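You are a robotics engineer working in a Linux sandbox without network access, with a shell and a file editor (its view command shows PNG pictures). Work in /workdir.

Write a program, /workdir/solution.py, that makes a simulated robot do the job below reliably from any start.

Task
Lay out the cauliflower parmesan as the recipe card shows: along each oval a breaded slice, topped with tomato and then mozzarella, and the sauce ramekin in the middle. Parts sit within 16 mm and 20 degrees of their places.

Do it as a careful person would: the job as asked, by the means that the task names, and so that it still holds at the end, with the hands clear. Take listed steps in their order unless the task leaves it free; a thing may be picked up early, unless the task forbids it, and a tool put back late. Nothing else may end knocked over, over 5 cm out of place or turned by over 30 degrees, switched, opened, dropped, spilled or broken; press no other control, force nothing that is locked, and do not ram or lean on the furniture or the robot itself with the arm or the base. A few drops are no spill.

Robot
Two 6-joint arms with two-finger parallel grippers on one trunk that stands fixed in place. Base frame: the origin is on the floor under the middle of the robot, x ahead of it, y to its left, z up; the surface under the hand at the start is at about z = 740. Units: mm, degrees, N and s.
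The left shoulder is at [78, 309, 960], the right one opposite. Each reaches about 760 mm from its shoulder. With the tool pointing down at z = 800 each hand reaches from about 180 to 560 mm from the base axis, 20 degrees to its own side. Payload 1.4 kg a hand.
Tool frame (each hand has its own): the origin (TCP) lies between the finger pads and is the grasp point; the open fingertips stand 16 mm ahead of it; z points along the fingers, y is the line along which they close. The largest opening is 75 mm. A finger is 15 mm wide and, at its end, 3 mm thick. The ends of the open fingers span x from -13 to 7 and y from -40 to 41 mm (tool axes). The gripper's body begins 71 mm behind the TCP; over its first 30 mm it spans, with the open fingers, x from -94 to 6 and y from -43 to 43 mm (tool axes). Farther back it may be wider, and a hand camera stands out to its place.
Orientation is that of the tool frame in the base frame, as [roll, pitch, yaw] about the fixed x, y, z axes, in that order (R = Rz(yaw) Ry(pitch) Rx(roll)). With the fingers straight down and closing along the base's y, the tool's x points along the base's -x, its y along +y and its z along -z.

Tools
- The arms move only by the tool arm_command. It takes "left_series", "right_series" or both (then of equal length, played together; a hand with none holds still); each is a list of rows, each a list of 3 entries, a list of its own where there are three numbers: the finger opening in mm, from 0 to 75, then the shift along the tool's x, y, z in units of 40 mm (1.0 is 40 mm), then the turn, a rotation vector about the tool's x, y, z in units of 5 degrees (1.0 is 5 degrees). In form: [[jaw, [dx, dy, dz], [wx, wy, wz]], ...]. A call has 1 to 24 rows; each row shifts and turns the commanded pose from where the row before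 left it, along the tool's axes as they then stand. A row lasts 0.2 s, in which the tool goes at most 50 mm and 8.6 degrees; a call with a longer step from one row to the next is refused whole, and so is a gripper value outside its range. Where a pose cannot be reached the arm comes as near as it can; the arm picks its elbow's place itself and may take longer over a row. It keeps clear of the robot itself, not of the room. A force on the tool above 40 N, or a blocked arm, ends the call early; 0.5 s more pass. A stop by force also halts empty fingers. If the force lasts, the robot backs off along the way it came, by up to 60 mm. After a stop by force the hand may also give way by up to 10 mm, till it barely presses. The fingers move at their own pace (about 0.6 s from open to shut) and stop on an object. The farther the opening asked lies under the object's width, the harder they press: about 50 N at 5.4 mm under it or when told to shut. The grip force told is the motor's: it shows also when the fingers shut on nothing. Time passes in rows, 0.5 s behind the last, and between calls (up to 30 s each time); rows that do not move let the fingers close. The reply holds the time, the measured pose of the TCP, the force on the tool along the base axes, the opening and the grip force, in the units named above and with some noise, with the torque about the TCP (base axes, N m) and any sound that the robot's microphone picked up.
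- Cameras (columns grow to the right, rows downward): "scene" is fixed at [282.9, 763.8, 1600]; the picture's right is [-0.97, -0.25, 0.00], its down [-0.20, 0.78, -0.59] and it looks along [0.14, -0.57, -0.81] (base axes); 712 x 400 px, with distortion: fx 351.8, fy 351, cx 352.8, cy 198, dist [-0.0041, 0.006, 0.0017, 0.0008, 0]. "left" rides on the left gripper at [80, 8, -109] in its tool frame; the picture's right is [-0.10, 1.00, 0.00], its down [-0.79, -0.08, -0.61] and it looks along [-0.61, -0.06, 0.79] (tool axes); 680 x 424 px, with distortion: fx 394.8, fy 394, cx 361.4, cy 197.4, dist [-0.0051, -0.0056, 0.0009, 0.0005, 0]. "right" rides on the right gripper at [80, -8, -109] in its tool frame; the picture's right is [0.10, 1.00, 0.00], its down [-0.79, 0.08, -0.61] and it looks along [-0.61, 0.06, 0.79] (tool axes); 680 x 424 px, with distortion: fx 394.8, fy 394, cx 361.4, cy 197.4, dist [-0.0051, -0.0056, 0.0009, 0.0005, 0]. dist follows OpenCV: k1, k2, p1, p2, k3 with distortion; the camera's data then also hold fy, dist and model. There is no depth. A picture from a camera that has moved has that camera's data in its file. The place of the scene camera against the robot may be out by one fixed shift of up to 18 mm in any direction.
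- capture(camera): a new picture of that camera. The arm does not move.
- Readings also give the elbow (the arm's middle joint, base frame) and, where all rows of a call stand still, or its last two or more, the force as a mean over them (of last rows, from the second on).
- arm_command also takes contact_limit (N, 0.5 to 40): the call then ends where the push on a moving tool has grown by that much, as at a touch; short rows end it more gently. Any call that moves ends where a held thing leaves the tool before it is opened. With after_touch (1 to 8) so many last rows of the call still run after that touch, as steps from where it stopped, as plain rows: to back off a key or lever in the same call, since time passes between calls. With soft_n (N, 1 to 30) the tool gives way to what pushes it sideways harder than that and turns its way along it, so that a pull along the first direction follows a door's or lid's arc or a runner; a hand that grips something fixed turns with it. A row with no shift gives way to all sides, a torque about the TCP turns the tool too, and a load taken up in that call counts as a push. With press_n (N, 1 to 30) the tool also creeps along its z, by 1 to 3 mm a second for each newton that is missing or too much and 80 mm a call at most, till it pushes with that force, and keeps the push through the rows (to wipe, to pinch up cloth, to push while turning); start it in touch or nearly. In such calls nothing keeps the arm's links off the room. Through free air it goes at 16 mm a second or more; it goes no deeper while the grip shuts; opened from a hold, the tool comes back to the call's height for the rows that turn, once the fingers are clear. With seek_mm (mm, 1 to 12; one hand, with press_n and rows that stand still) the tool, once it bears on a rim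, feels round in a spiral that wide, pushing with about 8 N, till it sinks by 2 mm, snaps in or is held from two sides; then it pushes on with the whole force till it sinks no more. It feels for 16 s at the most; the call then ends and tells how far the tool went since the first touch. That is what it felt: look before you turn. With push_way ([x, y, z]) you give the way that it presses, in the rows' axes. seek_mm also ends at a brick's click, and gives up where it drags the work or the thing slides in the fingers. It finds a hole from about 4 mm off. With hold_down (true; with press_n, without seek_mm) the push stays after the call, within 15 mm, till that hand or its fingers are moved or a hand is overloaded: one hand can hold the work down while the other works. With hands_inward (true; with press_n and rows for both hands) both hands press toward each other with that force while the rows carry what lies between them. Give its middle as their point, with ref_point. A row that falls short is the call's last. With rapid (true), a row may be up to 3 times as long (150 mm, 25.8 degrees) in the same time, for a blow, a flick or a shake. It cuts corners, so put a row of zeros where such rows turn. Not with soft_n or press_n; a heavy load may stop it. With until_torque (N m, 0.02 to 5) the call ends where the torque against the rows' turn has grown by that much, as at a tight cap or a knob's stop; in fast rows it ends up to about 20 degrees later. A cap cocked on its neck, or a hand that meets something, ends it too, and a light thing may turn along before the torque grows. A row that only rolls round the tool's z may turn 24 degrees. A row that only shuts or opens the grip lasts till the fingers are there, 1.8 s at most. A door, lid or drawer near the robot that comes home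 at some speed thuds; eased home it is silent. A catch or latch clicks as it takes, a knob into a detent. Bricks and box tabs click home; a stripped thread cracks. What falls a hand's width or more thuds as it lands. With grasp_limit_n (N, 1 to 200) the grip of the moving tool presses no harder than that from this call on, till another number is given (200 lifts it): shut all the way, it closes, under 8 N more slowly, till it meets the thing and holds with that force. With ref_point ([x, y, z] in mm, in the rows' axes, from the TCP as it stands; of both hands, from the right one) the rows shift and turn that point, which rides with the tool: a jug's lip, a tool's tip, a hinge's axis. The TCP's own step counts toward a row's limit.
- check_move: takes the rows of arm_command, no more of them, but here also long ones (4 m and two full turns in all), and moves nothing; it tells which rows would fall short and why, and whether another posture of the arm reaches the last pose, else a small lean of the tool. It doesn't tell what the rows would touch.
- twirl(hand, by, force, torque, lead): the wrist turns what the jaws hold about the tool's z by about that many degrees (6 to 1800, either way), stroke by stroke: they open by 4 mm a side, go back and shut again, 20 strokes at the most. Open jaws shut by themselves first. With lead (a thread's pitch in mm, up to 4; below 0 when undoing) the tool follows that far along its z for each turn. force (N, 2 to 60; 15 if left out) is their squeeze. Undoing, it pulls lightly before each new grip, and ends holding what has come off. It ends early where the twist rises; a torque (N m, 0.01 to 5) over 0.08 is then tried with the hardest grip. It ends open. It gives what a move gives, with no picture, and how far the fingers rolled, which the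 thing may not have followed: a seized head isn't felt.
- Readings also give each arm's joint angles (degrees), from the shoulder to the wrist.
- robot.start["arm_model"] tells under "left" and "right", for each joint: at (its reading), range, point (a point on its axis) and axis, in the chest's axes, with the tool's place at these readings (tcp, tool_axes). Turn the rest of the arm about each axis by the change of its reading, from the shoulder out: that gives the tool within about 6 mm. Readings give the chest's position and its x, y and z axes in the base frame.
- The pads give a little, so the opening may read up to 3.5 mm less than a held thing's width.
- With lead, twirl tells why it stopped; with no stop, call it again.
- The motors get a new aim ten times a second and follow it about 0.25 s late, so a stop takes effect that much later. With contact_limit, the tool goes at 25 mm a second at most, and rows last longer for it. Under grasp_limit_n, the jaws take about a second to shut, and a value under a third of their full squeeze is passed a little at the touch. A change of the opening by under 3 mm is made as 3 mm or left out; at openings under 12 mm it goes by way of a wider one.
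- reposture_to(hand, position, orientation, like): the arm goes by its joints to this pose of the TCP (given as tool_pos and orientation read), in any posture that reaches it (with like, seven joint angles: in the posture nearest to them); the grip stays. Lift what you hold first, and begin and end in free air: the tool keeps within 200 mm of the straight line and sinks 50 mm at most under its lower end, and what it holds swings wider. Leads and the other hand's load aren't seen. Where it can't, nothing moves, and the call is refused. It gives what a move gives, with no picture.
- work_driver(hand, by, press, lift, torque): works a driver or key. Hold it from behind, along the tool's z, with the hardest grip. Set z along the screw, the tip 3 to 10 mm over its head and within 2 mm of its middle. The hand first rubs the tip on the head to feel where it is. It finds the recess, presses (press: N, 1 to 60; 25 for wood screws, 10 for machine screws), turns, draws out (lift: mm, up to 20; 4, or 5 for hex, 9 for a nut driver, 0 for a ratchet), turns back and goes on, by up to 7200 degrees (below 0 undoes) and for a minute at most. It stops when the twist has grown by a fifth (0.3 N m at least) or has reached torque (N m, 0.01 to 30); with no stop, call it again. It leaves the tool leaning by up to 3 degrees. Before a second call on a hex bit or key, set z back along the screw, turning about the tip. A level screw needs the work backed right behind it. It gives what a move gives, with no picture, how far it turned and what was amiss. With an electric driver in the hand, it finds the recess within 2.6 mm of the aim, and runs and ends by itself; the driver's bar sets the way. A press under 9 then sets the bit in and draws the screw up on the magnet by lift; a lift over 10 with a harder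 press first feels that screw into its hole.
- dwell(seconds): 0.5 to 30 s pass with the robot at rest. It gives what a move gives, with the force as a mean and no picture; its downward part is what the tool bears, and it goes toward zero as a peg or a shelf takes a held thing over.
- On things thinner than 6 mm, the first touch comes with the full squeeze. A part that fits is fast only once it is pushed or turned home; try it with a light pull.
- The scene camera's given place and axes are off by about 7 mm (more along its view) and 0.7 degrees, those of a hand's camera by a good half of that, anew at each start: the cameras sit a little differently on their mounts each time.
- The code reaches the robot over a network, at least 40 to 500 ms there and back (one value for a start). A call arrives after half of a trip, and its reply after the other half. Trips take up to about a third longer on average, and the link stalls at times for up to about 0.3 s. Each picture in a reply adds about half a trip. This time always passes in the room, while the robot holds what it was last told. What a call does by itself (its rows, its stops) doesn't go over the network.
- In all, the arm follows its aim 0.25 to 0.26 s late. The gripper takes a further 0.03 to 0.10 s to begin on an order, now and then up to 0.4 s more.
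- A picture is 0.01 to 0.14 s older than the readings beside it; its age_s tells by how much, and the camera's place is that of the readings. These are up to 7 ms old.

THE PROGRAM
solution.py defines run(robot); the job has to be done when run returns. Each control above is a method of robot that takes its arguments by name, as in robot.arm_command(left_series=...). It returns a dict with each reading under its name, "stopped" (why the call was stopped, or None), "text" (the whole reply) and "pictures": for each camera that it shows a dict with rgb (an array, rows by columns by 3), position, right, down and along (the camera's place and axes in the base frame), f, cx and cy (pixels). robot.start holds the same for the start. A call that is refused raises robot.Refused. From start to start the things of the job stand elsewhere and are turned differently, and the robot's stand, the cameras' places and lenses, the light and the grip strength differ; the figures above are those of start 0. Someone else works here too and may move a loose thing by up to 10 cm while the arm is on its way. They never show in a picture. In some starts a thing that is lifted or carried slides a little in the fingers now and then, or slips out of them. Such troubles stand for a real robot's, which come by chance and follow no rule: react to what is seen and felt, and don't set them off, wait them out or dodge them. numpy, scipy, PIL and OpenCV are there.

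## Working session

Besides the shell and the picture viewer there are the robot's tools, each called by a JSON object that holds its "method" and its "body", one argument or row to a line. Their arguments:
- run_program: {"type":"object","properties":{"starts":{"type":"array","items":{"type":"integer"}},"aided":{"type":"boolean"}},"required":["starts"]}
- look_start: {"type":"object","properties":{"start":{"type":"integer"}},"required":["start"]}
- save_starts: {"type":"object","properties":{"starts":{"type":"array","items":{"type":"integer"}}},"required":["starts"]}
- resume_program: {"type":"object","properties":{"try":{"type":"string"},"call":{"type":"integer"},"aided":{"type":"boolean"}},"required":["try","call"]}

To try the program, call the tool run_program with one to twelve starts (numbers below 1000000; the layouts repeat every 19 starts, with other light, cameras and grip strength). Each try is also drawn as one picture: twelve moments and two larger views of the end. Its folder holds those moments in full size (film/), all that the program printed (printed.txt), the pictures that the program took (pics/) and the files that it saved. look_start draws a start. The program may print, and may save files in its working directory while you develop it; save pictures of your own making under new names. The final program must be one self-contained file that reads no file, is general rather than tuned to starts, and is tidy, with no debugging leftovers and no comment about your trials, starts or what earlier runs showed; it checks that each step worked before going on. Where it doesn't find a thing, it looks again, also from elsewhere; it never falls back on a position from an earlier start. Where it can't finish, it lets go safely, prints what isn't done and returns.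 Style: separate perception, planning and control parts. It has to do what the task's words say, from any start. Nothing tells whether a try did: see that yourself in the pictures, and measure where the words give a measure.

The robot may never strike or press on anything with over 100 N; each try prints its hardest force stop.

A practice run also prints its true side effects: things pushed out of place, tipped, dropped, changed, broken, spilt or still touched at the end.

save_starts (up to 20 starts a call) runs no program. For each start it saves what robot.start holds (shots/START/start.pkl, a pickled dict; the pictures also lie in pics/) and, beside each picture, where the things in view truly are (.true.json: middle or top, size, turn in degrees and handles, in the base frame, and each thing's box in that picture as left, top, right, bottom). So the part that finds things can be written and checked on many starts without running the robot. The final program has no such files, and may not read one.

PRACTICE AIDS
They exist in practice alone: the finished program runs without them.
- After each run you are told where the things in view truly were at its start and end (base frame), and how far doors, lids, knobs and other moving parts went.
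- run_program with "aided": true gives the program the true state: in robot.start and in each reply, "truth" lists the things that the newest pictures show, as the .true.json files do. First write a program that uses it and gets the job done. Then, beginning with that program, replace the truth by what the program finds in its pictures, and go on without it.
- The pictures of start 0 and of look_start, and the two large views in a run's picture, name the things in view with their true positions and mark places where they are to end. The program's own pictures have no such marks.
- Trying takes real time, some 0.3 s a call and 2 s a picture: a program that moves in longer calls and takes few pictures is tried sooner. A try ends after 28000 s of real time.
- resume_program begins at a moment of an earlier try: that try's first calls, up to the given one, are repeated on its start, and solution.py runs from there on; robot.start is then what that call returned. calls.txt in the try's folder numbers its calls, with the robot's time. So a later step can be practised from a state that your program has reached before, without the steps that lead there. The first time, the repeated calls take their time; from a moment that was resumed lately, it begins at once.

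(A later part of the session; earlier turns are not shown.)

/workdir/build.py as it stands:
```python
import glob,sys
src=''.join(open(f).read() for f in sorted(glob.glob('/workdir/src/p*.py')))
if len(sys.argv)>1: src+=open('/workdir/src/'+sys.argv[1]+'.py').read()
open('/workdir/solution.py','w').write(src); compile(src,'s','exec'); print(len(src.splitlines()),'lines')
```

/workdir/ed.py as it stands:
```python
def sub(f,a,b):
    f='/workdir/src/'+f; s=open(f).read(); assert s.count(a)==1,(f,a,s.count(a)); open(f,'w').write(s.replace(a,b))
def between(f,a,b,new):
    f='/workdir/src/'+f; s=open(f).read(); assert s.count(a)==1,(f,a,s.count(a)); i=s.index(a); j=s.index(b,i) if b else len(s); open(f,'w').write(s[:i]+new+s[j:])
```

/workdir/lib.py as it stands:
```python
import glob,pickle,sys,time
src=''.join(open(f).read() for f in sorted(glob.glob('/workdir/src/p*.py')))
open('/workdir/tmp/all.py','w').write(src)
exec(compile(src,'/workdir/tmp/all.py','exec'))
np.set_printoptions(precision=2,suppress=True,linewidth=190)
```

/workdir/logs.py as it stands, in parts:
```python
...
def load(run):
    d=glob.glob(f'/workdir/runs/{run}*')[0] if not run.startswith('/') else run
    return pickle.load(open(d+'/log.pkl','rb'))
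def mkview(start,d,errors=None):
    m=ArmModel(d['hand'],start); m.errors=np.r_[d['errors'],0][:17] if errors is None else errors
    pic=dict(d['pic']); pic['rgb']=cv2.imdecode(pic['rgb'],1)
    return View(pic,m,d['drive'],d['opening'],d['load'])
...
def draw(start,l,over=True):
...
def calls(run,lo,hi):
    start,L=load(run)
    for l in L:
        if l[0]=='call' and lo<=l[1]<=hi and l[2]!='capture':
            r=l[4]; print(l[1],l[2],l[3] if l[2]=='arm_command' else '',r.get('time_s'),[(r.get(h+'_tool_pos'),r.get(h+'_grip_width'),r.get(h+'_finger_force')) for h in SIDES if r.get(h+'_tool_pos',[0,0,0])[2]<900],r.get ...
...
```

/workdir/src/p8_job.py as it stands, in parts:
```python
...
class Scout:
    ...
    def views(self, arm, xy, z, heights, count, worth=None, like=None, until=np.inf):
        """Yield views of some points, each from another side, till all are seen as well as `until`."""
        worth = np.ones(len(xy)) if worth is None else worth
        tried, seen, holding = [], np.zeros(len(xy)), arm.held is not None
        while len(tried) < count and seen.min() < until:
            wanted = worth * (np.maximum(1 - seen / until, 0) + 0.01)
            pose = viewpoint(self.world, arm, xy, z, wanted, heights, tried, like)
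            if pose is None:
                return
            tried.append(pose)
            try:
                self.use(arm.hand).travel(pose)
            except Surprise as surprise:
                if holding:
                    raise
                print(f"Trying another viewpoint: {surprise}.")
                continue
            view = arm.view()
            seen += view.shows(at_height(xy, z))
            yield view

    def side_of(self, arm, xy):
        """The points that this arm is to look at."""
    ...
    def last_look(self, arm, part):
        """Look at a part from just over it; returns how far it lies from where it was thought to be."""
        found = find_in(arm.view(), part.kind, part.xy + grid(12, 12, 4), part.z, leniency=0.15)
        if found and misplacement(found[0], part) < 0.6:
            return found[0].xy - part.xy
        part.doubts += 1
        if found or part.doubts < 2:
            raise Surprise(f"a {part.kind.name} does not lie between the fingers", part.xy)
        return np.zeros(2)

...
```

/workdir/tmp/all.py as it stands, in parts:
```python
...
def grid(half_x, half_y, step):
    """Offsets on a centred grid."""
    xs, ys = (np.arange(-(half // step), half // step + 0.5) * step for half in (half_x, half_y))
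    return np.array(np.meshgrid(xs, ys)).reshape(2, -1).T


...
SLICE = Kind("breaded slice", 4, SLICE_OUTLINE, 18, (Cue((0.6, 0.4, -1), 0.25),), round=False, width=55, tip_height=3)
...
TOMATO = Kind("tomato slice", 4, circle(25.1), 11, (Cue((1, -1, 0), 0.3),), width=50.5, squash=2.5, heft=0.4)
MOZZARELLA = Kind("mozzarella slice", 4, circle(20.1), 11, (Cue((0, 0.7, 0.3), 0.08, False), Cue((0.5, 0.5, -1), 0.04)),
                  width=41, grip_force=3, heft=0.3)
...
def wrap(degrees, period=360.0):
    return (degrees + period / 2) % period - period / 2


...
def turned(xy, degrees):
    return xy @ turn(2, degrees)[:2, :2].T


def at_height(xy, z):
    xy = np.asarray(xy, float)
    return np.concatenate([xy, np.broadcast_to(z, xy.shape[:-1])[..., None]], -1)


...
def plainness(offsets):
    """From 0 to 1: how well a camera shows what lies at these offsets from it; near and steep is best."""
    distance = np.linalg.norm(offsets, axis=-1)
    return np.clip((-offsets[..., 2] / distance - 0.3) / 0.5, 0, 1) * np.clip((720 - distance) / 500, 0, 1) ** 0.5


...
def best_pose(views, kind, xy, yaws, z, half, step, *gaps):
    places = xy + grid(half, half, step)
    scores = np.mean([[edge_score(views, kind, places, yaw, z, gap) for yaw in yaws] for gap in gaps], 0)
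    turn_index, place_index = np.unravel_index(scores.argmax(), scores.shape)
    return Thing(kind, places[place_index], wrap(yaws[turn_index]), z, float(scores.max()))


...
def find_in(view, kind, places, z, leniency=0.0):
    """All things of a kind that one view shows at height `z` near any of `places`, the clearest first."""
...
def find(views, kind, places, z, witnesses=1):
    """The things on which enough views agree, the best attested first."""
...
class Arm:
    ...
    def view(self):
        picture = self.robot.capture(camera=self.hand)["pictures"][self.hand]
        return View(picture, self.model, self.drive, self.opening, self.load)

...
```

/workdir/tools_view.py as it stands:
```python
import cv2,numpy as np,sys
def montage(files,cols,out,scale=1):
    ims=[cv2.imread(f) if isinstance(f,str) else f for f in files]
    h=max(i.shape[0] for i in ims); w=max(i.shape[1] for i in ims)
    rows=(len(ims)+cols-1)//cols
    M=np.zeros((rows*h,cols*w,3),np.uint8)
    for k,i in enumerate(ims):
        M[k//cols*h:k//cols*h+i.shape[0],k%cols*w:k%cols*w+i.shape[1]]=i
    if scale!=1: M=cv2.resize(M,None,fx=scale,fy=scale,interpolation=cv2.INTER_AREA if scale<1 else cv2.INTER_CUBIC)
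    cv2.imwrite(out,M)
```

View /workdir/tmp/a.png

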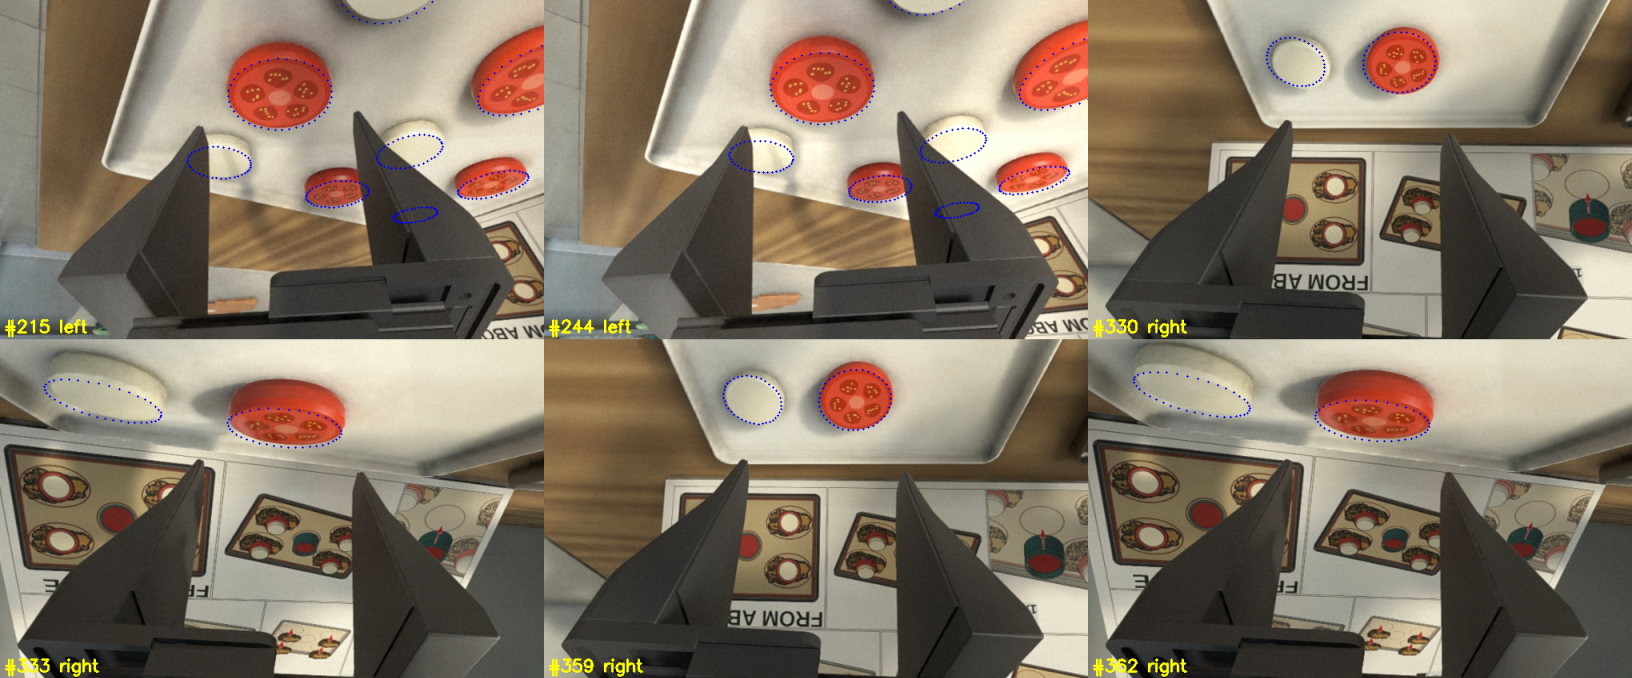

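```bash
cd /workdir && python - <<'E'
from ed import *
sub('p8_job.py','''        found = find_in(arm.view(), part.kind, part.xy + grid(12, 12, 4), part.z, leniency=0.15)
''','''        view = arm.view()
        if plainness(at_height(part.xy, part.top) - view.position) < 0.3:
            return np.zeros(2)
        found = find_in(view, part.kind, part.xy + grid(12, 12, 4), part.z, leniency=0.15)
''')
sub('p8_job.py','''        """Look at a part from just over it; returns how far it lies from where it was thought to be."""''','''        """How far a part lies from where it is thought to be, seen from just over it, if that view is steep enough."""''')
E
python build.py drop
```

```text
1922 lines
```

{"method": "run_program", "body": {
  "starts": [44,45,46],
  "aided": true
}}

```text
start 44: the program ran to its end; ended at 725 s after 274 calls; force stops 0; side effects: none; picture: runs/020_start44/film.png
truly, at the start (base frame, mm): lined baking sheet middle [489.0, 193.0, 747.0], turned -165.0 degrees; breaded cauliflower slice middle [395.0, 592.0, 753.0], turned -86.0 degrees; tomato slice middle [393.0, -100.0, 749.0], turned -94.0 degrees; vegan mozzarella slice middle [398.0, -27.0, 749.0], turned -94.0 degrees; breaded cauliflower slice middle [396.0, 474.0, 753.0], turned 87.0 degrees; tomato slice middle [498.0, -34.0, 749.0], turned -44.0 degrees; vegan mozzarella slice middle [388.0, -173.0, 749.0], turned -94.0 degrees; breaded cauliflower slice middle [495.0, 593.0, 753.0], turned 94.0 degrees; tomato slice middle [488.0, -180.0, 749.0], turned 6.0 degrees; vegan mozzarella slice middle [493.0, -107.0, 749.0], turned -94.0 degrees; breaded cauliflower slice middle [496.0, 475.0, 753.0], turned -93.0 degrees; tomato slice middle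 [593.0, -114.0, 749.0], turned 56.0 degrees; vegan mozzarella slice middle [588.0, -187.0, 749.0], turned -94.0 degrees; sauce ramekin middle [601.0, 475.0, 762.0], turned -90.0 degrees; topping tray middle [493.0, -107.0, 747.0], turned -94.0 degrees; cauliflower tray middle [500.0, 534.0, 747.0], turned -90.0 degrees
truly, at the end (base frame, mm): lined baking sheet middle [489.0, 193.0, 747.0], turned -165.0 degrees; breaded cauliflower slice middle [419.0, 121.0, 753.0], turned 12.0 degrees; tomato slice middle [393.0, -100.0, 749.0], turned -94.0 degrees; vegan mozzarella slice middle [398.0, -27.0, 749.0], turned -94.0 degrees; breaded cauliflower slice middle [393.0, 217.0, 753.0], turned 13.0 degrees; tomato slice middle [498.0, -34.0, 749.0], turned -44.0 degrees; vegan mozzarella slice middle [388.0, -173.0, 749.0], turned -94.0 degrees; breaded cauliflower slice middle [567.0, 262.0, 753.0], turned 13.0 degrees; tomato slice middle [488.0, -180.0, 749.0], turned 6.0 degrees; vegan mozzarella slice middle [493.0, -107.0, 749.0], turned -94.0 degrees; breaded cauliflower slice middle [433.0, 266.0, 765.0], turned -10.0 degrees; tomato slice middle [593.0, -114.0, 749.0], turned 56.0 degrees; vegan mozzarella slice middle [588.0, -187.0, 749.0], turned -94.0 degrees; sauce ramekin middle [600.0, 475.0, 762.0], turned -90.0 degrees; cauliflower tray middle [500.0, 534.0, 747.0], turned -90.0 degrees
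DROP breaded slice 185
Looking again: a breaded slice slipped out.
DROP breaded slice 213
Looking again: a breaded slice slipped out.
Stopping: no hand can bring a breaded slice to its place.
Not in place: 1 x breaded slice, 4 x tomato slice, 4 x mozzarella slice, 1 x sauce ramekin.
calls 274 time 725.0 cpu 34

start 45: the program ran to its end; ended at 2446 s after 1095 calls; force stops 0; side effects: none; picture: runs/020_start45/film.png
truly, at the start (base frame, mm): lined baking sheet middle [500.0, 233.0, 747.0], turned -1.0 degrees; breaded cauliflower slice middle [380.0, 647.0, 753.0], turned -84.0 degrees; tomato slice middle [389.0, -91.0, 749.0], turned -88.0 degrees; vegan mozzarella slice middle [386.0, -18.0, 749.0], turned -88.0 degrees; breaded cauliflower slice middle [385.0, 529.0, 753.0], turned 89.0 degrees; tomato slice middle [486.0, -14.0, 749.0], turned -38.0 degrees; vegan mozzarella slice middle [392.0, -164.0, 749.0], turned -88.0 degrees; breaded cauliflower slice middle [480.0, 651.0, 753.0], turned 96.0 degrees; tomato slice middle [492.0, -160.0, 749.0], turned 12.0 degrees; vegan mozzarella slice middle [489.0, -87.0, 749.0], turned -88.0 degrees; breaded cauliflower slice middle [485.0, 533.0, 753.0], turned -91.0 degrees; tomato slice middle [589.0, -83.0, 749.0], turned 62.0 degrees; vegan mozzarella slice middle [591.0, -156.0, 749.0], turned -88.0 degrees; sauce ramekin middle [590.0, 536.0, 762.0], turned -88.0 degrees; topping tray middle [489.0, -87.0, 747.0], turned -88.0 degrees; cauliflower tray middle [487.0, 592.0, 747.0], turned -88.0 degrees
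truly, at the end (base frame, mm): lined baking sheet middle [501.0, 241.0, 747.0], turned 0.0 degrees; breaded cauliflower slice middle [420.0, 291.0, 753.0], turned -4.0 degrees; tomato slice middle [410.0, 291.0, 767.0], turned -37.0 degrees; vegan mozzarella slice middle [386.0, -18.0, 749.0], turned -88.0 degrees; breaded cauliflower slice middle [417.0, 190.0, 753.0], turned 0.0 degrees; tomato slice middle [587.0, 287.0, 767.0], turned 12.0 degrees; vegan mozzarella slice middle [392.0, -164.0, 749.0], turned -88.0 degrees; breaded cauliflower slice middle [587.0, 288.0, 753.0], turned -3.0 degrees; tomato slice middle [535.0, 158.0, 749.0], turned 88.0 degrees; vegan mozzarella slice middle [489.0, -87.0, 749.0], turned -88.0 degrees; breaded cauliflower slice middle [592.0, 190.0, 753.0], turned -6.0 degrees; tomato slice middle [415.0, 197.0, 767.0], turned 103.0 degrees; vegan mozzarella slice middle [592.0, -156.0, 749.0], turned -88.0 degrees; sauce ramekin middle [590.0, 536.0, 762.0], turned -88.0 degrees; cauliflower tray middle [487.0, 592.0, 747.0], turned -88.0 degrees; unbreaded cauliflower slice middle [585.0, 648.0, 752.0], turned -80.0 degrees
DROP breaded slice 201
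Looking again: a breaded slice slipped out.
Looking again: a breaded slice slipped out.
DROP breaded slice 255
Looking again: a breaded slice slipped out.
DROP breaded slice 303
Looking again: a breaded slice slipped out.
DROP breaded slice 330
Looking again: a breaded slice slipped out.
DROP tomato slice 475
Looking again: a tomato slice slipped out.
Looking again: a tomato slice slipped out.
Looking again: a tomato slice slipped out.
Looking again: a tomato slice slipped out.
Looking again: a tomato slice slipped out.
Looking again: a tomato slice slipped out.
Looking again: a tomato slice slipped out.
Looking again: a tomato slice slipped out.
Looking again: a tomato slice slipped out.
Looking again: a tomato slice slipped out.
Looking again: a tomato slice slipped out.
Looking again: a tomato slice slipped out.
Looking again: a tomato slice slipped out.
Looking again: a tomato slice slipped out.
Looking again: a tomato slice slipped out.
Looking again: a tomato slice slipped out.
Stopping: too many tries.
Not in place: 1 x tomato slice, 4 x mozzarella slice, 1 x sauce ramekin.
calls 1095 time 2445.7 cpu 59

start 46: the program ran to its end; ended at 1924 s after 786 calls; force stops 0; side effects: none; picture: runs/020_start46/film.png
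truly, at the start (base frame, mm): lined baking sheet middle [489.0, 265.0, 747.0], turned -91.0 degrees; breaded cauliflower slice middle [376.0, 619.0, 753.0], turned -87.0 degrees; tomato slice middle [396.0, -42.0, 749.0], turned -93.0 degrees; vegan mozzarella slice middle [399.0, 31.0, 749.0], turned -93.0 degrees; breaded cauliflower slice middle [375.0, 501.0, 753.0], turned 86.0 degrees; tomato slice middle [499.0, 26.0, 749.0], turned -43.0 degrees; vegan mozzarella slice middle [392.0, -115.0, 749.0], turned -93.0 degrees; breaded cauliflower slice middle [476.0, 618.0, 753.0], turned 93.0 degrees; tomato slice middle [492.0, -120.0, 749.0], turned 7.0 degrees; vegan mozzarella slice middle [495.0, -47.0, 749.0], turned -93.0 degrees; breaded cauliflower slice middle [474.0, 500.0, 753.0], turned -94.0 degrees; tomato slice middle [595.0, -52.0, 749.0], turned 57.0 degrees; vegan mozzarella slice middle [592.0, -125.0, 749.0], turned -93.0 degrees; sauce ramekin middle [580.0, 498.0, 762.0], turned -91.0 degrees; cauliflower tray middle [480.0, 559.0, 747.0], turned -91.0 degrees; unbreaded cauliflower slice middle [580.0, 610.0, 752.0], turned -83.0 degrees
truly, at the end (base frame, mm): lined baking sheet middle [489.0, 265.0, 747.0], turned -91.0 degrees; breaded cauliflower slice middle [441.0, 354.0, 753.0], turned -93.0 degrees; tomato slice middle [443.0, 355.0, 767.0], turned -35.0 degrees; vegan mozzarella slice middle [435.0, 354.0, 778.0], turned -103.0 degrees; breaded cauliflower slice middle [438.0, 177.0, 753.0], turned -94.0 degrees; tomato slice middle [541.0, 352.0, 767.0], turned 25.0 degrees; vegan mozzarella slice middle [545.0, 352.0, 778.0], turned 29.0 degrees; breaded cauliflower slice middle [544.0, 351.0, 753.0], turned -94.0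 degrees; tomato slice middle [442.0, 183.0, 767.0], turned 5.0 degrees; vegan mozzarella slice middle [538.0, 176.0, 778.0], turned -66.0 degrees; breaded cauliflower slice middle [541.0, 178.0, 753.0], turned -95.0 degrees; tomato slice middle [531.0, 178.0, 767.0], turned 91.0 degrees; vegan mozzarella slice middle [438.0, 181.0, 778.0], turned -75.0 degrees; sauce ramekin middle [487.0, 265.0, 762.0], turned -121.0 degrees; cauliflower tray middle [480.0, 559.0, 747.0], turned -91.0 degrees
DROP tomato slice 274
Looking again: a tomato slice slipped out.
DROP tomato slice 314
Looking again: a tomato slice slipped out.
Looking again: a tomato slice is not where it was.
DROP mozzarella slice 440
Looking again: a mozzarella slice slipped out.
Looking again: a mozzarella slice does not lie between the fingers.
DROP mozzarella slice 522
Looking again: a mozzarella slice slipped out.
Looking again: the fingers do not get down beside a mozzarella slice.
Looking again: the fingers do not get down beside a mozzarella slice.
DROP mozzarella slice 717
Looking again: a mozzarella slice slipped out.
All parts are in place.
calls 786 time 1924.1 cpu 41
```

```bash
cd /workdir && tail -14 runs/020_start44/trace.txt | cut -c1-330; echo; sed -n '/DROP tomato/,$p' runs/020_start45/trace.txt | head -48 | cut -c1-250; python -c "
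from logs import *
for r in ('020_start44','020_start45'):
  start,L=load(r)
  print([l[1] for l in L if l[0]=='view' and 210<l[1]<640][-60:])"
```

```text
   #240 grip 52.2 5.9
   #241 place [0. 0.] 0.0 views 0
   #245 down [447.6 523.9 759.5] gap [-1.5 -0.6 -1.1] w 52.2 6.2
   #250 confirm [-1.3 -0.7] -2.0 views 1
#250 left breaded slice [445.6 524.5] -> [420.3 114.9] cost 0.3
   #254 confirm [0.  1.3] 3.0 views 1
   #257 look [0.  0.7]
   #259 down [444.9 527.7 763.5] gap [1.2 1.7 2.7] w 74.2 0.0
   #260 grip 54.8 6.7
   #264 place [1.1 0.2] 0.1 views 1
   #267 down [420.  114.8 760.3] gap [-1.7  0.7 -0.8] w 54.8 6.2
   #272 confirm [ 2.  -0.9] -0.3 views 1
Stopping: no hand can bring a breaded slice to its place.
Not in place: 1 x breaded slice, 4 x tomato slice, 4 x mozzarella slice, 1 x sauce ramekin.

DROP tomato slice 475
Looking again: a tomato slice slipped out.
#479 survey [495.5 169.4]
   sheet [489.4 240.8] 0.0 trays [(array([464.6, 598.2]), 4), (array([481.7, -76.5]), 4)]
   s(570,546,744)0.88 u(561,654,744,-75,r0.15)0.69 m(378,-11,744)0.99 m(486,-82,744)0.97 m(392,-160,744)0.91 m(589,-150,744)0.83 b(406,189,744,1,r0.38)0.95 b(576,289,744,-1,r0.37)0.93 b(580,188,744,-2,r0.37)0.87 b(408,291,744,-2,r0.37)0.72 t(574,288,
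#501 left tomato slice [502.3 159.5] -> [577.5 190.9] cost 0.7
   #507 confirm [-0.6  0.9]  views 1
   #511 look [-1.   0.3]
   #512 down [497.5 160.7 762.6] gap [-1.   0.7 -0.7] w 70.1 0.0
   #516 grip 48.7 2.9
Looking again: a tomato slice slipped out.
#519 survey [501.3 156.7]
   sheet [486.7 243.2] 0.2 trays [(array([464.6, 598.2]), 4), (array([481.7, -78. ]), 3)]
   s(570,546,744)0.88 u(561,654,744,-75,r0.15)0.69 m(377,-11,744)0.99 m(481,-78,744)0.97 m(392,-160,744)0.91 m(589,-150,744)0.83 b(403,192,744,2,r0.38)0.95 b(573,292,744,-1,r0.37)0.93 b(579,190,744,-1,r0.37)0.87 b(405,293,744,-2,r0.37)0.72 t(576,288,
#541 left tomato slice [502.8 158.3] -> [574.9 193.6] cost 0.3
   #547 confirm [-0.3  0.3]  views 1
   #552 look [-3.   0.7]
   #555 down [496.3 159.3 762.6] gap [ 0.1 -1.7  1. ] w 70.1 0.1
   #559 grip 48.5 4.2
Looking again: a tomato slice slipped out.
#562 survey [500.8 155.8]
   sheet [487.9 243.3] 0.3 trays [(array([464.6, 598.2]), 4), (array([481.7, -78.5]), 3)]
   s(570,546,744)0.88 u(561,654,744,-75,r0.15)0.69 m(378,-11,744)0.99 m(481,-78,744)0.97 m(392,-160,744)0.91 m(589,-150,744)0.83 b(404,192,744,2,r0.38)0.95 b(574,292,744,-1,r0.37)0.93 b(581,189,744,-2,r0.37)0.87 b(406,293,744,-2,r0.37)0.72 t(576,289,
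#584 left tomato slice [504.1 158.9] -> [576.1 193.7] cost 0.3
   #590 confirm [-0.6  0.5]  views 1
   #595 look [-0.7  2. ]
   #597 down [499.6 161.4 762.6] gap [-1.3  0.  -0.1] w 69.6 0.2
   #601 grip 48.7 3.5
Looking again: a tomato slice slipped out.
#604 survey [504.5 160.1]
   sheet [488.6 243.8] 0.3 trays [(array([464.6, 598.2]), 4), (array([481.7, -77.5]), 3)]
   s(570,546,744)0.88 u(561,654,744,-75,r0.15)0.69 m(378,-11,744)0.99 m(480,-78,744)0.97 m(392,-160,744)0.91 m(589,-150,744)0.83 b(405,192,744,2,r0.38)0.95 b(575,293,744,-1,r0.37)0.93 b(580,190,744,-3,r0.37)0.87 b(407,293,744,-2,r0.37)0.72 t(575,289,
#625 left tomato slice [505.7 159.5] -> [576.8 194.2] cost 0.3
   #631 confirm [0.4 0.3]  views 1
   #636 look [-1.7  0.7]
   #637 down [501.2 160.6 762.6] gap [-1.3  0.5 -0.9] w 70.1 0.0
   #641 grip 48.5 1.7
Looking again: a tomato slice slipped out.
#644 survey [505.4 155.5]
   sheet [488.3 244.2] 0.3 trays [(array([464.6, 598.2]), 4), (array([481.7, -77.5]), 3)]
   s(570,546,744)0.88 u(561,654,744,-75,r0.15)0.69 m(378,-11,744)0.99 m(482,-78,744)0.97 m(392,-160,744)0.91 m(586,-145,744)0.83 b(405,192,744,2,r0.38)0.95 b(574,293,744,-1,r0.37)0.93 b(580,190,744,-3,r0.37)0.87 b(407,294,744,-2,r0.37)0.72 t(575,290,
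#666 left tomato slice [508.  159.9] -> [576.6 194.8] cost 0.3
   #672 confirm [-0.3  0. ]  views 1
   #676 look [-1.3  1. ]
   #677 down [503.2 160.9 762.6] gap [2.4 0.5 0.3] w 70.1 0.0
   #681 grip 48.7 3.1
Looking again: a tomato slice slipped out.
#684 survey [503.6 156.1]
[220, 223, 226, 230, 233, 237, 250, 254, 257, 264, 272]
[368, 370, 376, 386, 395, 398, 401, 407, 409, 413, 415, 417, 419, 424, 429, 433, 444, 454, 460, 462, 468, 478, 483, 485, 488, 492, 498, 501, 507, 511, 518, 521, 525, 527, 530, 535, 538, 541, 547, 552, 561, 564, 567, 570, 574, 578, 581, 584, 590, 595, 603, 607, 610, 612, 614, 619, 622, 625, 631, 636]
```

```bash
cd /workdir && python -c "
from logs import *
ims=[]
for r,ns in (('020_start44',[220,230,237]),('020_start45',[507,511,518])):
  start,L=load(r)
  for l in L:
    if l[0]=='view' and l[1] in ns: ims.append(draw(start,l)); print(l[1],[(t['name'][:5],t['centre'],t['tilt']) for t in l[2]['truth'] if t['tilt']>3])
montage(ims,3,'tmp/a.png',.8)
calls('020_start45',511,519)
"; grep -A4 "DROP" runs/020_start44/trace.txt | tail -5 | cut -c1-330
```

```text
220 [('bread', [433.0, 266.0, 765.0], 19)]
230 [('bread', [433.0, 266.0, 765.0], 19)]
237 [('bread', [433.0, 266.0, 765.0], 19)]
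507 []
511 []
518 []
512 arm_command {} 1154.0 [([511.2, 144.4, 767.3], 70.1, 0.0)]  
513 arm_command {'grasp_limit_n': 200} 1155.2 [([511.1, 143.8, 766.8], 57.1, 0.5)]  
514 arm_command {'grasp_limit_n': 200} 1156.4 [([511.3, 142.4, 766.9], 53.3, 1.5)]  
515 arm_command {'grasp_limit_n': 200} 1157.6 [([511.1, 140.7, 766.3], 49.0, 3.5)]  
516 arm_command {} 1158.6 [([511.1, 140.6, 766.3], 48.7, 2.9)]  
517 arm_command {} 1161.6 [([513.9, 141.2, 829.2], 48.2, 0.2)]  
519 arm_command {} 1162.9 [([514.1, 142.1, 829.5], 74.9, 0.2)]  
DROP breaded slice 213
Looking again: a breaded slice slipped out.
#217 survey [492.7 552.2]
   sheet [494.5 183.8] 13.3 trays [(array([512.9, 524.6]), 0), (array([ 491.4, -117.1]), -6)]
   s(614,462,744)0.90 u(612,576,744,-79,r0.09)0.72 t(393,-107,744)0.92 t(486,-189,744)0.90 t(499,-44,744)0.88 t(592,-126,744)0.87 m(400,-35,744)0.94 m(386,-180,744)0.88 m(492,-117,744)0.81 m(584,-199,744)0.75 b(399,210,744,14,r0.31)0.84 b(576,251,744,13,r0.31)0.92 b(444,251,744,-7,r0.31)0.71 b(418,569,744,-127,r0.31)0.95
```

View /workdir/tmp/a.png

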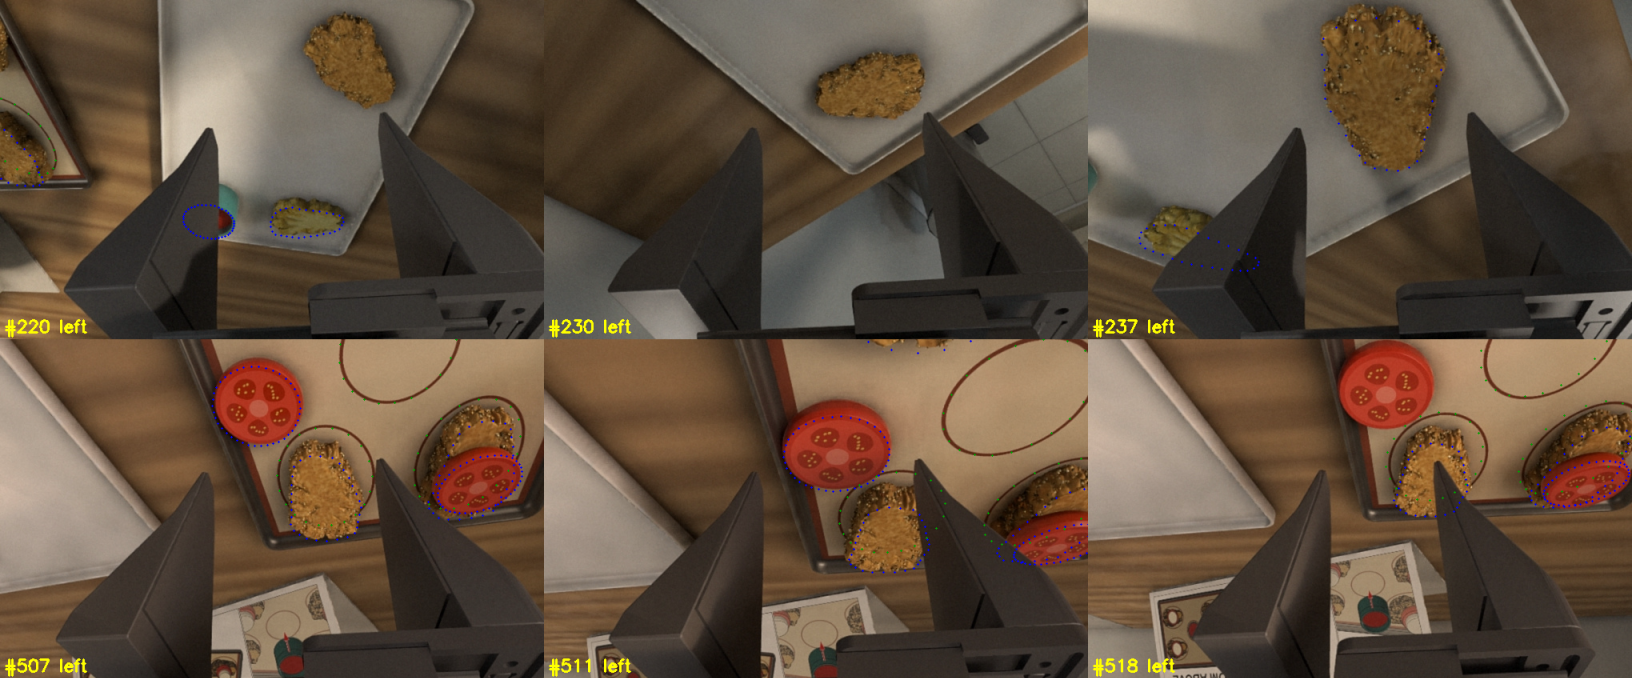

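```bash
cd /workdir && grep -n -A7 "DROP\|Looking again: [at][h ][^s]*\(not\|do\)" runs/020_start46/trace.txt | grep -v "sheet \[" | cut -c1-120 | sed -n 1,90p; python -c "
from logs import *
start,L=load('020_start46'); last=None
for l in L:
    if l[0]=='view' and l[2]['load'] is None:
        o=[(t['name'][:5],t['centre'],t['tilt']) for t in l[2]['truth'] if t['tilt']>3]
        if o and o!=last: print(l[1],o); last=o
"
```

```text
62:DROP tomato slice 274
63-Looking again: a tomato slice slipped out.
64-#278 survey [399.6 126.9]
66-   s(597,486,744)0.91 u(597,596,744,-80,r0.05)0.75 t(496,-128,744)0.86 m(395,-123,744)0.93 m(405,22,744)0.92 m(499,-5
67-#299 left tomato slice [516.5  17.6] -> [547. 164.] cost 0.3
68-   #303 confirm [ 0. -1.]  views 1
69-   #307 look [-0.4  1. ]
--
73:DROP tomato slice 314
74-Looking again: a tomato slice slipped out.
75-#317 survey [494.  228.6]
77-   s(597,486,744)0.91 u(597,596,744,-80,r0.05)0.75 t(496,-129,744)0.86 m(395,-124,744)0.93 m(405,24,744)0.92 m(499,-5
78-#330 left tomato slice [502.5 158.8] -> [546.2 164.7] cost 0.1
79-Looking again: a tomato slice is not where it was.
80-#339 survey [502.8 158.4]
--
105:DROP mozzarella slice 440
106-Looking again: a mozzarella slice slipped out.
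107-#443 survey [450.2 266.3]
109-   s(597,486,744)0.91 u(597,596,744,-80,r0.05)0.75 m(394,-124,744)0.93 m(498,-57,744)0.89 m(592,-137,744)0.82 b(454,
110-#454 left mozzarella slice [427.  115.4] -> [453.7 344.1] cost 1.7
111-   #459 confirm [-4.5 -3.6]  views 2
112-Looking again: a mozzarella slice does not lie between the fingers.
--
129:DROP mozzarella slice 522
130-Looking again: a mozzarella slice slipped out.
131-#525 survey [506.6 219.3]
133-   s(597,486,744)0.91 u(597,596,744,-80,r0.05)0.75 m(500,-56,744)0.89 m(593,-136,744)0.82 b(453,344,744,-93,r0.26)0.
135-   s(594,487,744)0.91 u(596,598,744,-79,r0.05)0.75 m(499,-58,744)0.89 m(594,-138,744)0.82 b(453,344,744,-93,r0.26)0.
136-#579 left mozzarella slice [498.7 -57.6] -> [545.1 164.8] cost 0.6
--
173:DROP mozzarella slice 717
174-Looking again: a mozzarella slice slipped out.
175-#720 survey [507.7 322.7]
177-   s(594,487,744)0.91 u(596,598,744,-79,r0.05)0.75 b(452,344,744,-93,r0.26)0.90 b(446,168,744,-93,r0.27)0.94 b(556,3
178-#732 left mozzarella slice [493.2 268.4] -> [552.3 340.7] cost 0.0
179-   #734 confirm [ 0.3 -0.8]  views 1
180-   #739 look [-2.1  0.1]
320 [('tomat', [492.0, 172.0, 759.0], 23)]
446 [('vegan', [412.0, 127.0, 764.0], 15)]
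528 [('vegan', [459.0, 105.0, 755.0], 34)]
608 [('vegan', [459.0, 105.0, 755.0], 33)]
650 [('vegan', [460.0, 104.0, 755.0], 33)]
```

```bash
cd /workdir && sed -n '78,88p;110,128p;136,172p' runs/020_start46/trace.txt | grep -v "sheet \[\|   s(" | cut -c1-120; python -c "
from logs import *
start,L=load('020_start46'); print([l[1] for l in L if l[0]=='view' and 318<l[1]<700])"
```

```text
#330 left tomato slice [502.5 158.8] -> [546.2 164.7] cost 0.1
Looking again: a tomato slice is not where it was.
#339 survey [502.8 158.4]
#358 left tomato slice [507.1 162.3] -> [546.7 164.5] cost 0.1
   #369 confirm [-4.5 -3.4]  views 3
   #374 look [6.6 3.9]
   #377 down [506.9 162.8 762.4] gap [-1.8  0.1  0.9] w 69.9 0.1
   #381 grip 48.3 1.6
   #382 STOP stopped in row 6 (left hand): the held thing left the tool; the commanded pose is now the  []
#454 left mozzarella slice [427.  115.4] -> [453.7 344.1] cost 1.7
   #459 confirm [-4.5 -3.6]  views 2
Looking again: a mozzarella slice does not lie between the fingers.
#465 survey [422.5 111.8]
#482 left mozzarella slice [423.  113.8] -> [455.2 344.5] cost 1.9
   #490 confirm [-0.  -2.3]  views 2
   #494 look [-0.4  8.1]
   #496 down [419.5 117.  762.8] gap [0.4 0.2 0.3] w 60.0 0.1
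   #497 grip 40.7 6.6
   #500 place [0.7 1.2] 0.0 views 1
   #503 down [451.9 345.2 791. ] gap [0.6 0.9 0.1] w 40.7 6.8
   #510 confirm [-8.1 -1.9]  views 2
#510 left mozzarella slice [ 393.7 -124.5] -> [546.3 165. ] cost 0.3
   #513 confirm [1. 1.]  views 1
   #517 look [ 0.  -0.3]
   #520 down [ 393.6 -120.7  762.6] gap [ 1.7 -2.9  1.4] w 60.4 0.2
   #521 grip 40.3 3.6
#579 left mozzarella slice [498.7 -57.6] -> [545.1 164.8] cost 0.6
   #584 confirm [ 1.6 -0.4]  views 1
   #590 look [ 0.3 -1. ]
   #595 down [497.5 -56.4 762.8] gap [0.6 0.1 1.5] w 58.5 0.1
   #596 grip 39.5 6.0
   #599 place [1.2 0.1] 0.1 views 1
   #603 down [542.3 165.8 789.8] gap [-0.2  0.6 -0.3] w 39.5 6.5
   #608 confirm [ 0.  -0.3]  views 1
#608 right mozzarella slice [ 595.6 -138.1] -> [446.4 169.2] cost 1.6
   #613 confirm [-0.6  3. ]  views 1
   #618 look [ 0.7 -0.7]
   #621 down [ 590.8 -138.7  762.6] gap [-0.1  0.3  1.7] w 60.0 0.0
   #622 grip 39.9 3.2
   #626 place [-1.2  0.5] 0.0 views 1
   #630 down [441.4 165.5 789.4] gap [-1.  -2.3 -0.9] w 39.9 3.8
   #636 confirm [1.7 1.9]  views 1
#636 left mozzarella slice [470.8  94.5] -> [553.2 341.3] cost 3.2
   #641 confirm [-3.7 -1.1]  views 1
   #644 look [7. 4.]
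   #646 down [474.1 102.3 758.7] gap [ -0.8   1.  -11.2] w 59.3 0.1
Looking again: the fingers do not get down beside a mozzarella slice.
#647 survey [474.1  97.4]
#669 left mozzarella slice [467.8  95.7] -> [553.2 340.9] cost 4.5
   #675 confirm [ 0.3 -1.7]  views 1
   #678 look [5.9 3.2]
   #680 down [474.  102.  758.7] gap [ -0.2  -0.5 -11.7] w 59.3 0.0
Looking again: the fingers do not get down beside a mozzarella slice.
#681 survey [474.   97.2]
#702 left mozzarella slice [468.7  95. ] -> [553.  341.1] cost 3.7
   #708 confirm [-3.6 -0.4]  views 1
   #712 look [-0.1 -8.5]
   #715 down [465.   91.8 758.6] gap [-0.1  0.4  1.5] w 59.7 0.1
   #716 grip 39.9 7.0
[320, 323, 326, 330, 334, 336, 339, 342, 346, 348, 350, 356, 358, 363, 366, 369, 374, 383, 386, 387, 392, 398, 404, 408, 418, 421, 428, 433, 437, 446, 449, 452, 454, 456, 459, 464, 467, 469, 472, 475, 480, 482, 488, 490, 494, 500, 508, 510, 513, 517, 528, 531, 534, 537, 539, 542, 544, 546, 548, 551, 553, 557, 560, 564, 567, 569, 571, 575, 577, 579, 584, 590, 599, 608, 613, 618, 626, 636, 641, 644, 650, 653, 657, 659, 664, 666, 669, 675, 678, 683, 686, 690, 693, 698]
```

```bash
cd /workdir && cat > t37.py <<'E'
from logs import *
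cases=[('018_start21',range(667,682),TOMATO),('020_start44',range(196,211),SLICE),('020_start46',range(318,331),TOMATO),('020_start46',range(340,359),TOMATO),('020_start46',range(444,455),MOZZARELLA),('020_start46',range(526,540),MOZZARELLA),('020_start46',range(648,670),MOZZARELLA),('020_start44',range(186,200),SLICE)]
for run,rng,kind in cases:
    start,L=load(run); V=[l for l in L if l[0]=='view' and l[1] in rng and l[2]['load'] is None]
    T=[t for l in V for t in l[2]['truth'] if t['tilt']>5]
    if not T: print(run,rng,'none'); continue
    c=np.array(T[0]['centre']); S=V[0][2]['world']['sheet']; TS=[t for l in V for t in l[2]['truth'] if t['name'][:5]=='lined'][0]
    c[:2]=S[0]+turned(c[:2]-TS['centre'][:2],wrap(S[1]-TS['yaw'],180))
    views=[mkview(start,l[2]) for l in V]; print(run,rng,'truth foot',c-[0,0,kind.height/2],T[0]['tilt'],len(views),'views')
    for z in (744,756,768):
        print('  z',z,[(f.xy.round(),round(f.score,2)) for f in find(views,kind,c[:2]+grid(28,28,4),z,2)],[round(max([f.score for f in find_in(v,kind,c[:2]+grid(28,28,4),z,.3)]+[0]),2) for v in views])
    yaws=[0] if kind.round else wrap(T[0]['yaw']+np.arange(-8,9,4.))
    F=[best_pose(views,kind,c[:2],yaws,z,14,1.5,1.5,3) for z in range(740,776,3)]
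    b=max(F,key=lambda f:f.score); print('  fit',b.xy-c[:2],b.z,np.array([f.score for f in F]))
E
python t37.py
```

```text
018_start21 range(667, 682) truth foot [482.59 219.56 755.5 ] 150 5 views
  z 744 [] [0, 0.75, 0.5, 0.42, 0]
  z 756 [] [0, 0.7, 0.61, 0.48, 0]
  z 768 [] [0, 0.61, 0.55, 0.49, 0]
  fit [1.5 0. ] 755 [0.27 0.3  0.38 0.5  0.58 0.62 0.59 0.54 0.43 0.36 0.31 0.29]
020_start44 range(196, 211) truth foot [442.99 258.02 756.  ] 19 4 views
  z 744 [] [0.67, 0.76, 0, 0]
  z 756 [] [0.62, 0.73, 0, 0]
  z 768 [] [0.61, 0.69, 0, 0]
  fit [-3.  -4.5] 746 [0.43 0.48 0.62 0.59 0.52 0.54 0.52 0.46 0.48 0.43 0.4  0.37]
020_start46 range(318, 331) truth foot [501.5  160.93 753.5 ] 23 4 views
  z 744 [(array([503., 159.]), np.float64(0.46))] [0.69, 0.54, 0.53, 0.7]
  z 756 [(array([501., 163.]), np.float64(0.55))] [0.93, 0.59, 0.55, 0.71]
  z 768 [] [0.95, 0.63, 0.47, 0.59]
  fit [1.5 1.5] 752 [0.35 0.38 0.53 0.65 0.74 0.68 0.54 0.42 0.31 0.28 0.25 0.25]
020_start46 range(340, 359) truth foot [501.09 161.1  753.5 ] 23 6 views
  z 744 [(array([507., 162.]), np.float64(0.34))] [0.72, 0.65, 0, 0.62, 0, 0.55]
  z 756 [(array([500., 163.]), np.float64(0.59))] [0.91, 0.75, 0, 0.69, 0, 0.56]
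  z 768 [] [0.89, 0.83, 0, 0.53, 0, 0.61]
  fit [0.  1.5] 755 [0.29 0.33 0.45 0.58 0.66 0.68 0.54 0.39 0.31 0.26 0.23 0.24]
020_start46 range(444, 455) truth foot [419.35 119.47 758.5 ] 15 4 views
  z 744 [(array([427., 115.]), np.float64(0.57))] [0.97, 0.98, 0, 0.74]
  z 756 [(array([420., 119.]), np.float64(0.96))] [1.0, 1.0, 0.48, 0.88]
  z 768 [(array([411., 121.]), np.float64(0.66))] [1.0, 1.0, 0.42, 0.97]
  fit [0. 0.] 755 [0.49 0.52 0.68 0.85 0.93 0.94 0.86 0.81 0.74 0.66 0.65 0.56]
020_start46 range(526, 540) truth foot [465.9   96.01 749.5 ] 34 5 views
  z 744 [(array([470.,  97.]), 0.78)] [0.44, 1.0, 0.62, 0, 0.72]
  z 756 [] [0, 1.0, 0.63, 0, 0.67]
  z 768 [(array([460.,  93.]), 0.68)] [0.4, 0.72, 0.64, 0, 0.69]
  fit [4.5 0. ] 740 [0.74 0.63 0.68 0.64 0.58 0.53 0.47 0.41 0.43 0.5  0.62 0.67]
020_start46 range(648, 670) truth foot [466.63  95.2  749.5 ] 33 7 views
  z 744 [(array([467.,  96.]), np.float64(0.88))] [0.99, 0.96, 0.74, 1.0, 0.7, 0.42, 0]
  z 756 [(array([466.,  93.]), np.float64(0.37))] [0.93, 1.0, 0.65, 0.83, 0.73, 0.47, 0]
  z 768 [] [0.85, 1.0, 0.54, 0.73, 0.76, 0.53, 0]
  fit [1.5 1.5] 743 [0.83 0.83 0.74 0.72 0.69 0.58 0.46 0.3  0.21 0.19 0.27 0.29]
020_start44 range(186, 200) truth foot [442.99 258.02 756.  ] 19 3 views
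  z 744 [] [0.61, 0.68, 0.67]
  z 756 [] [0.57, 0.63, 0.62]
  z 768 [] [0.48, 0.7, 0.61]
  fit [-3.  0.] 752 [0.35 0.39 0.4  0.42 0.49 0.48 0.46 0.42 0.39 0.37 0.3  0.27]
```

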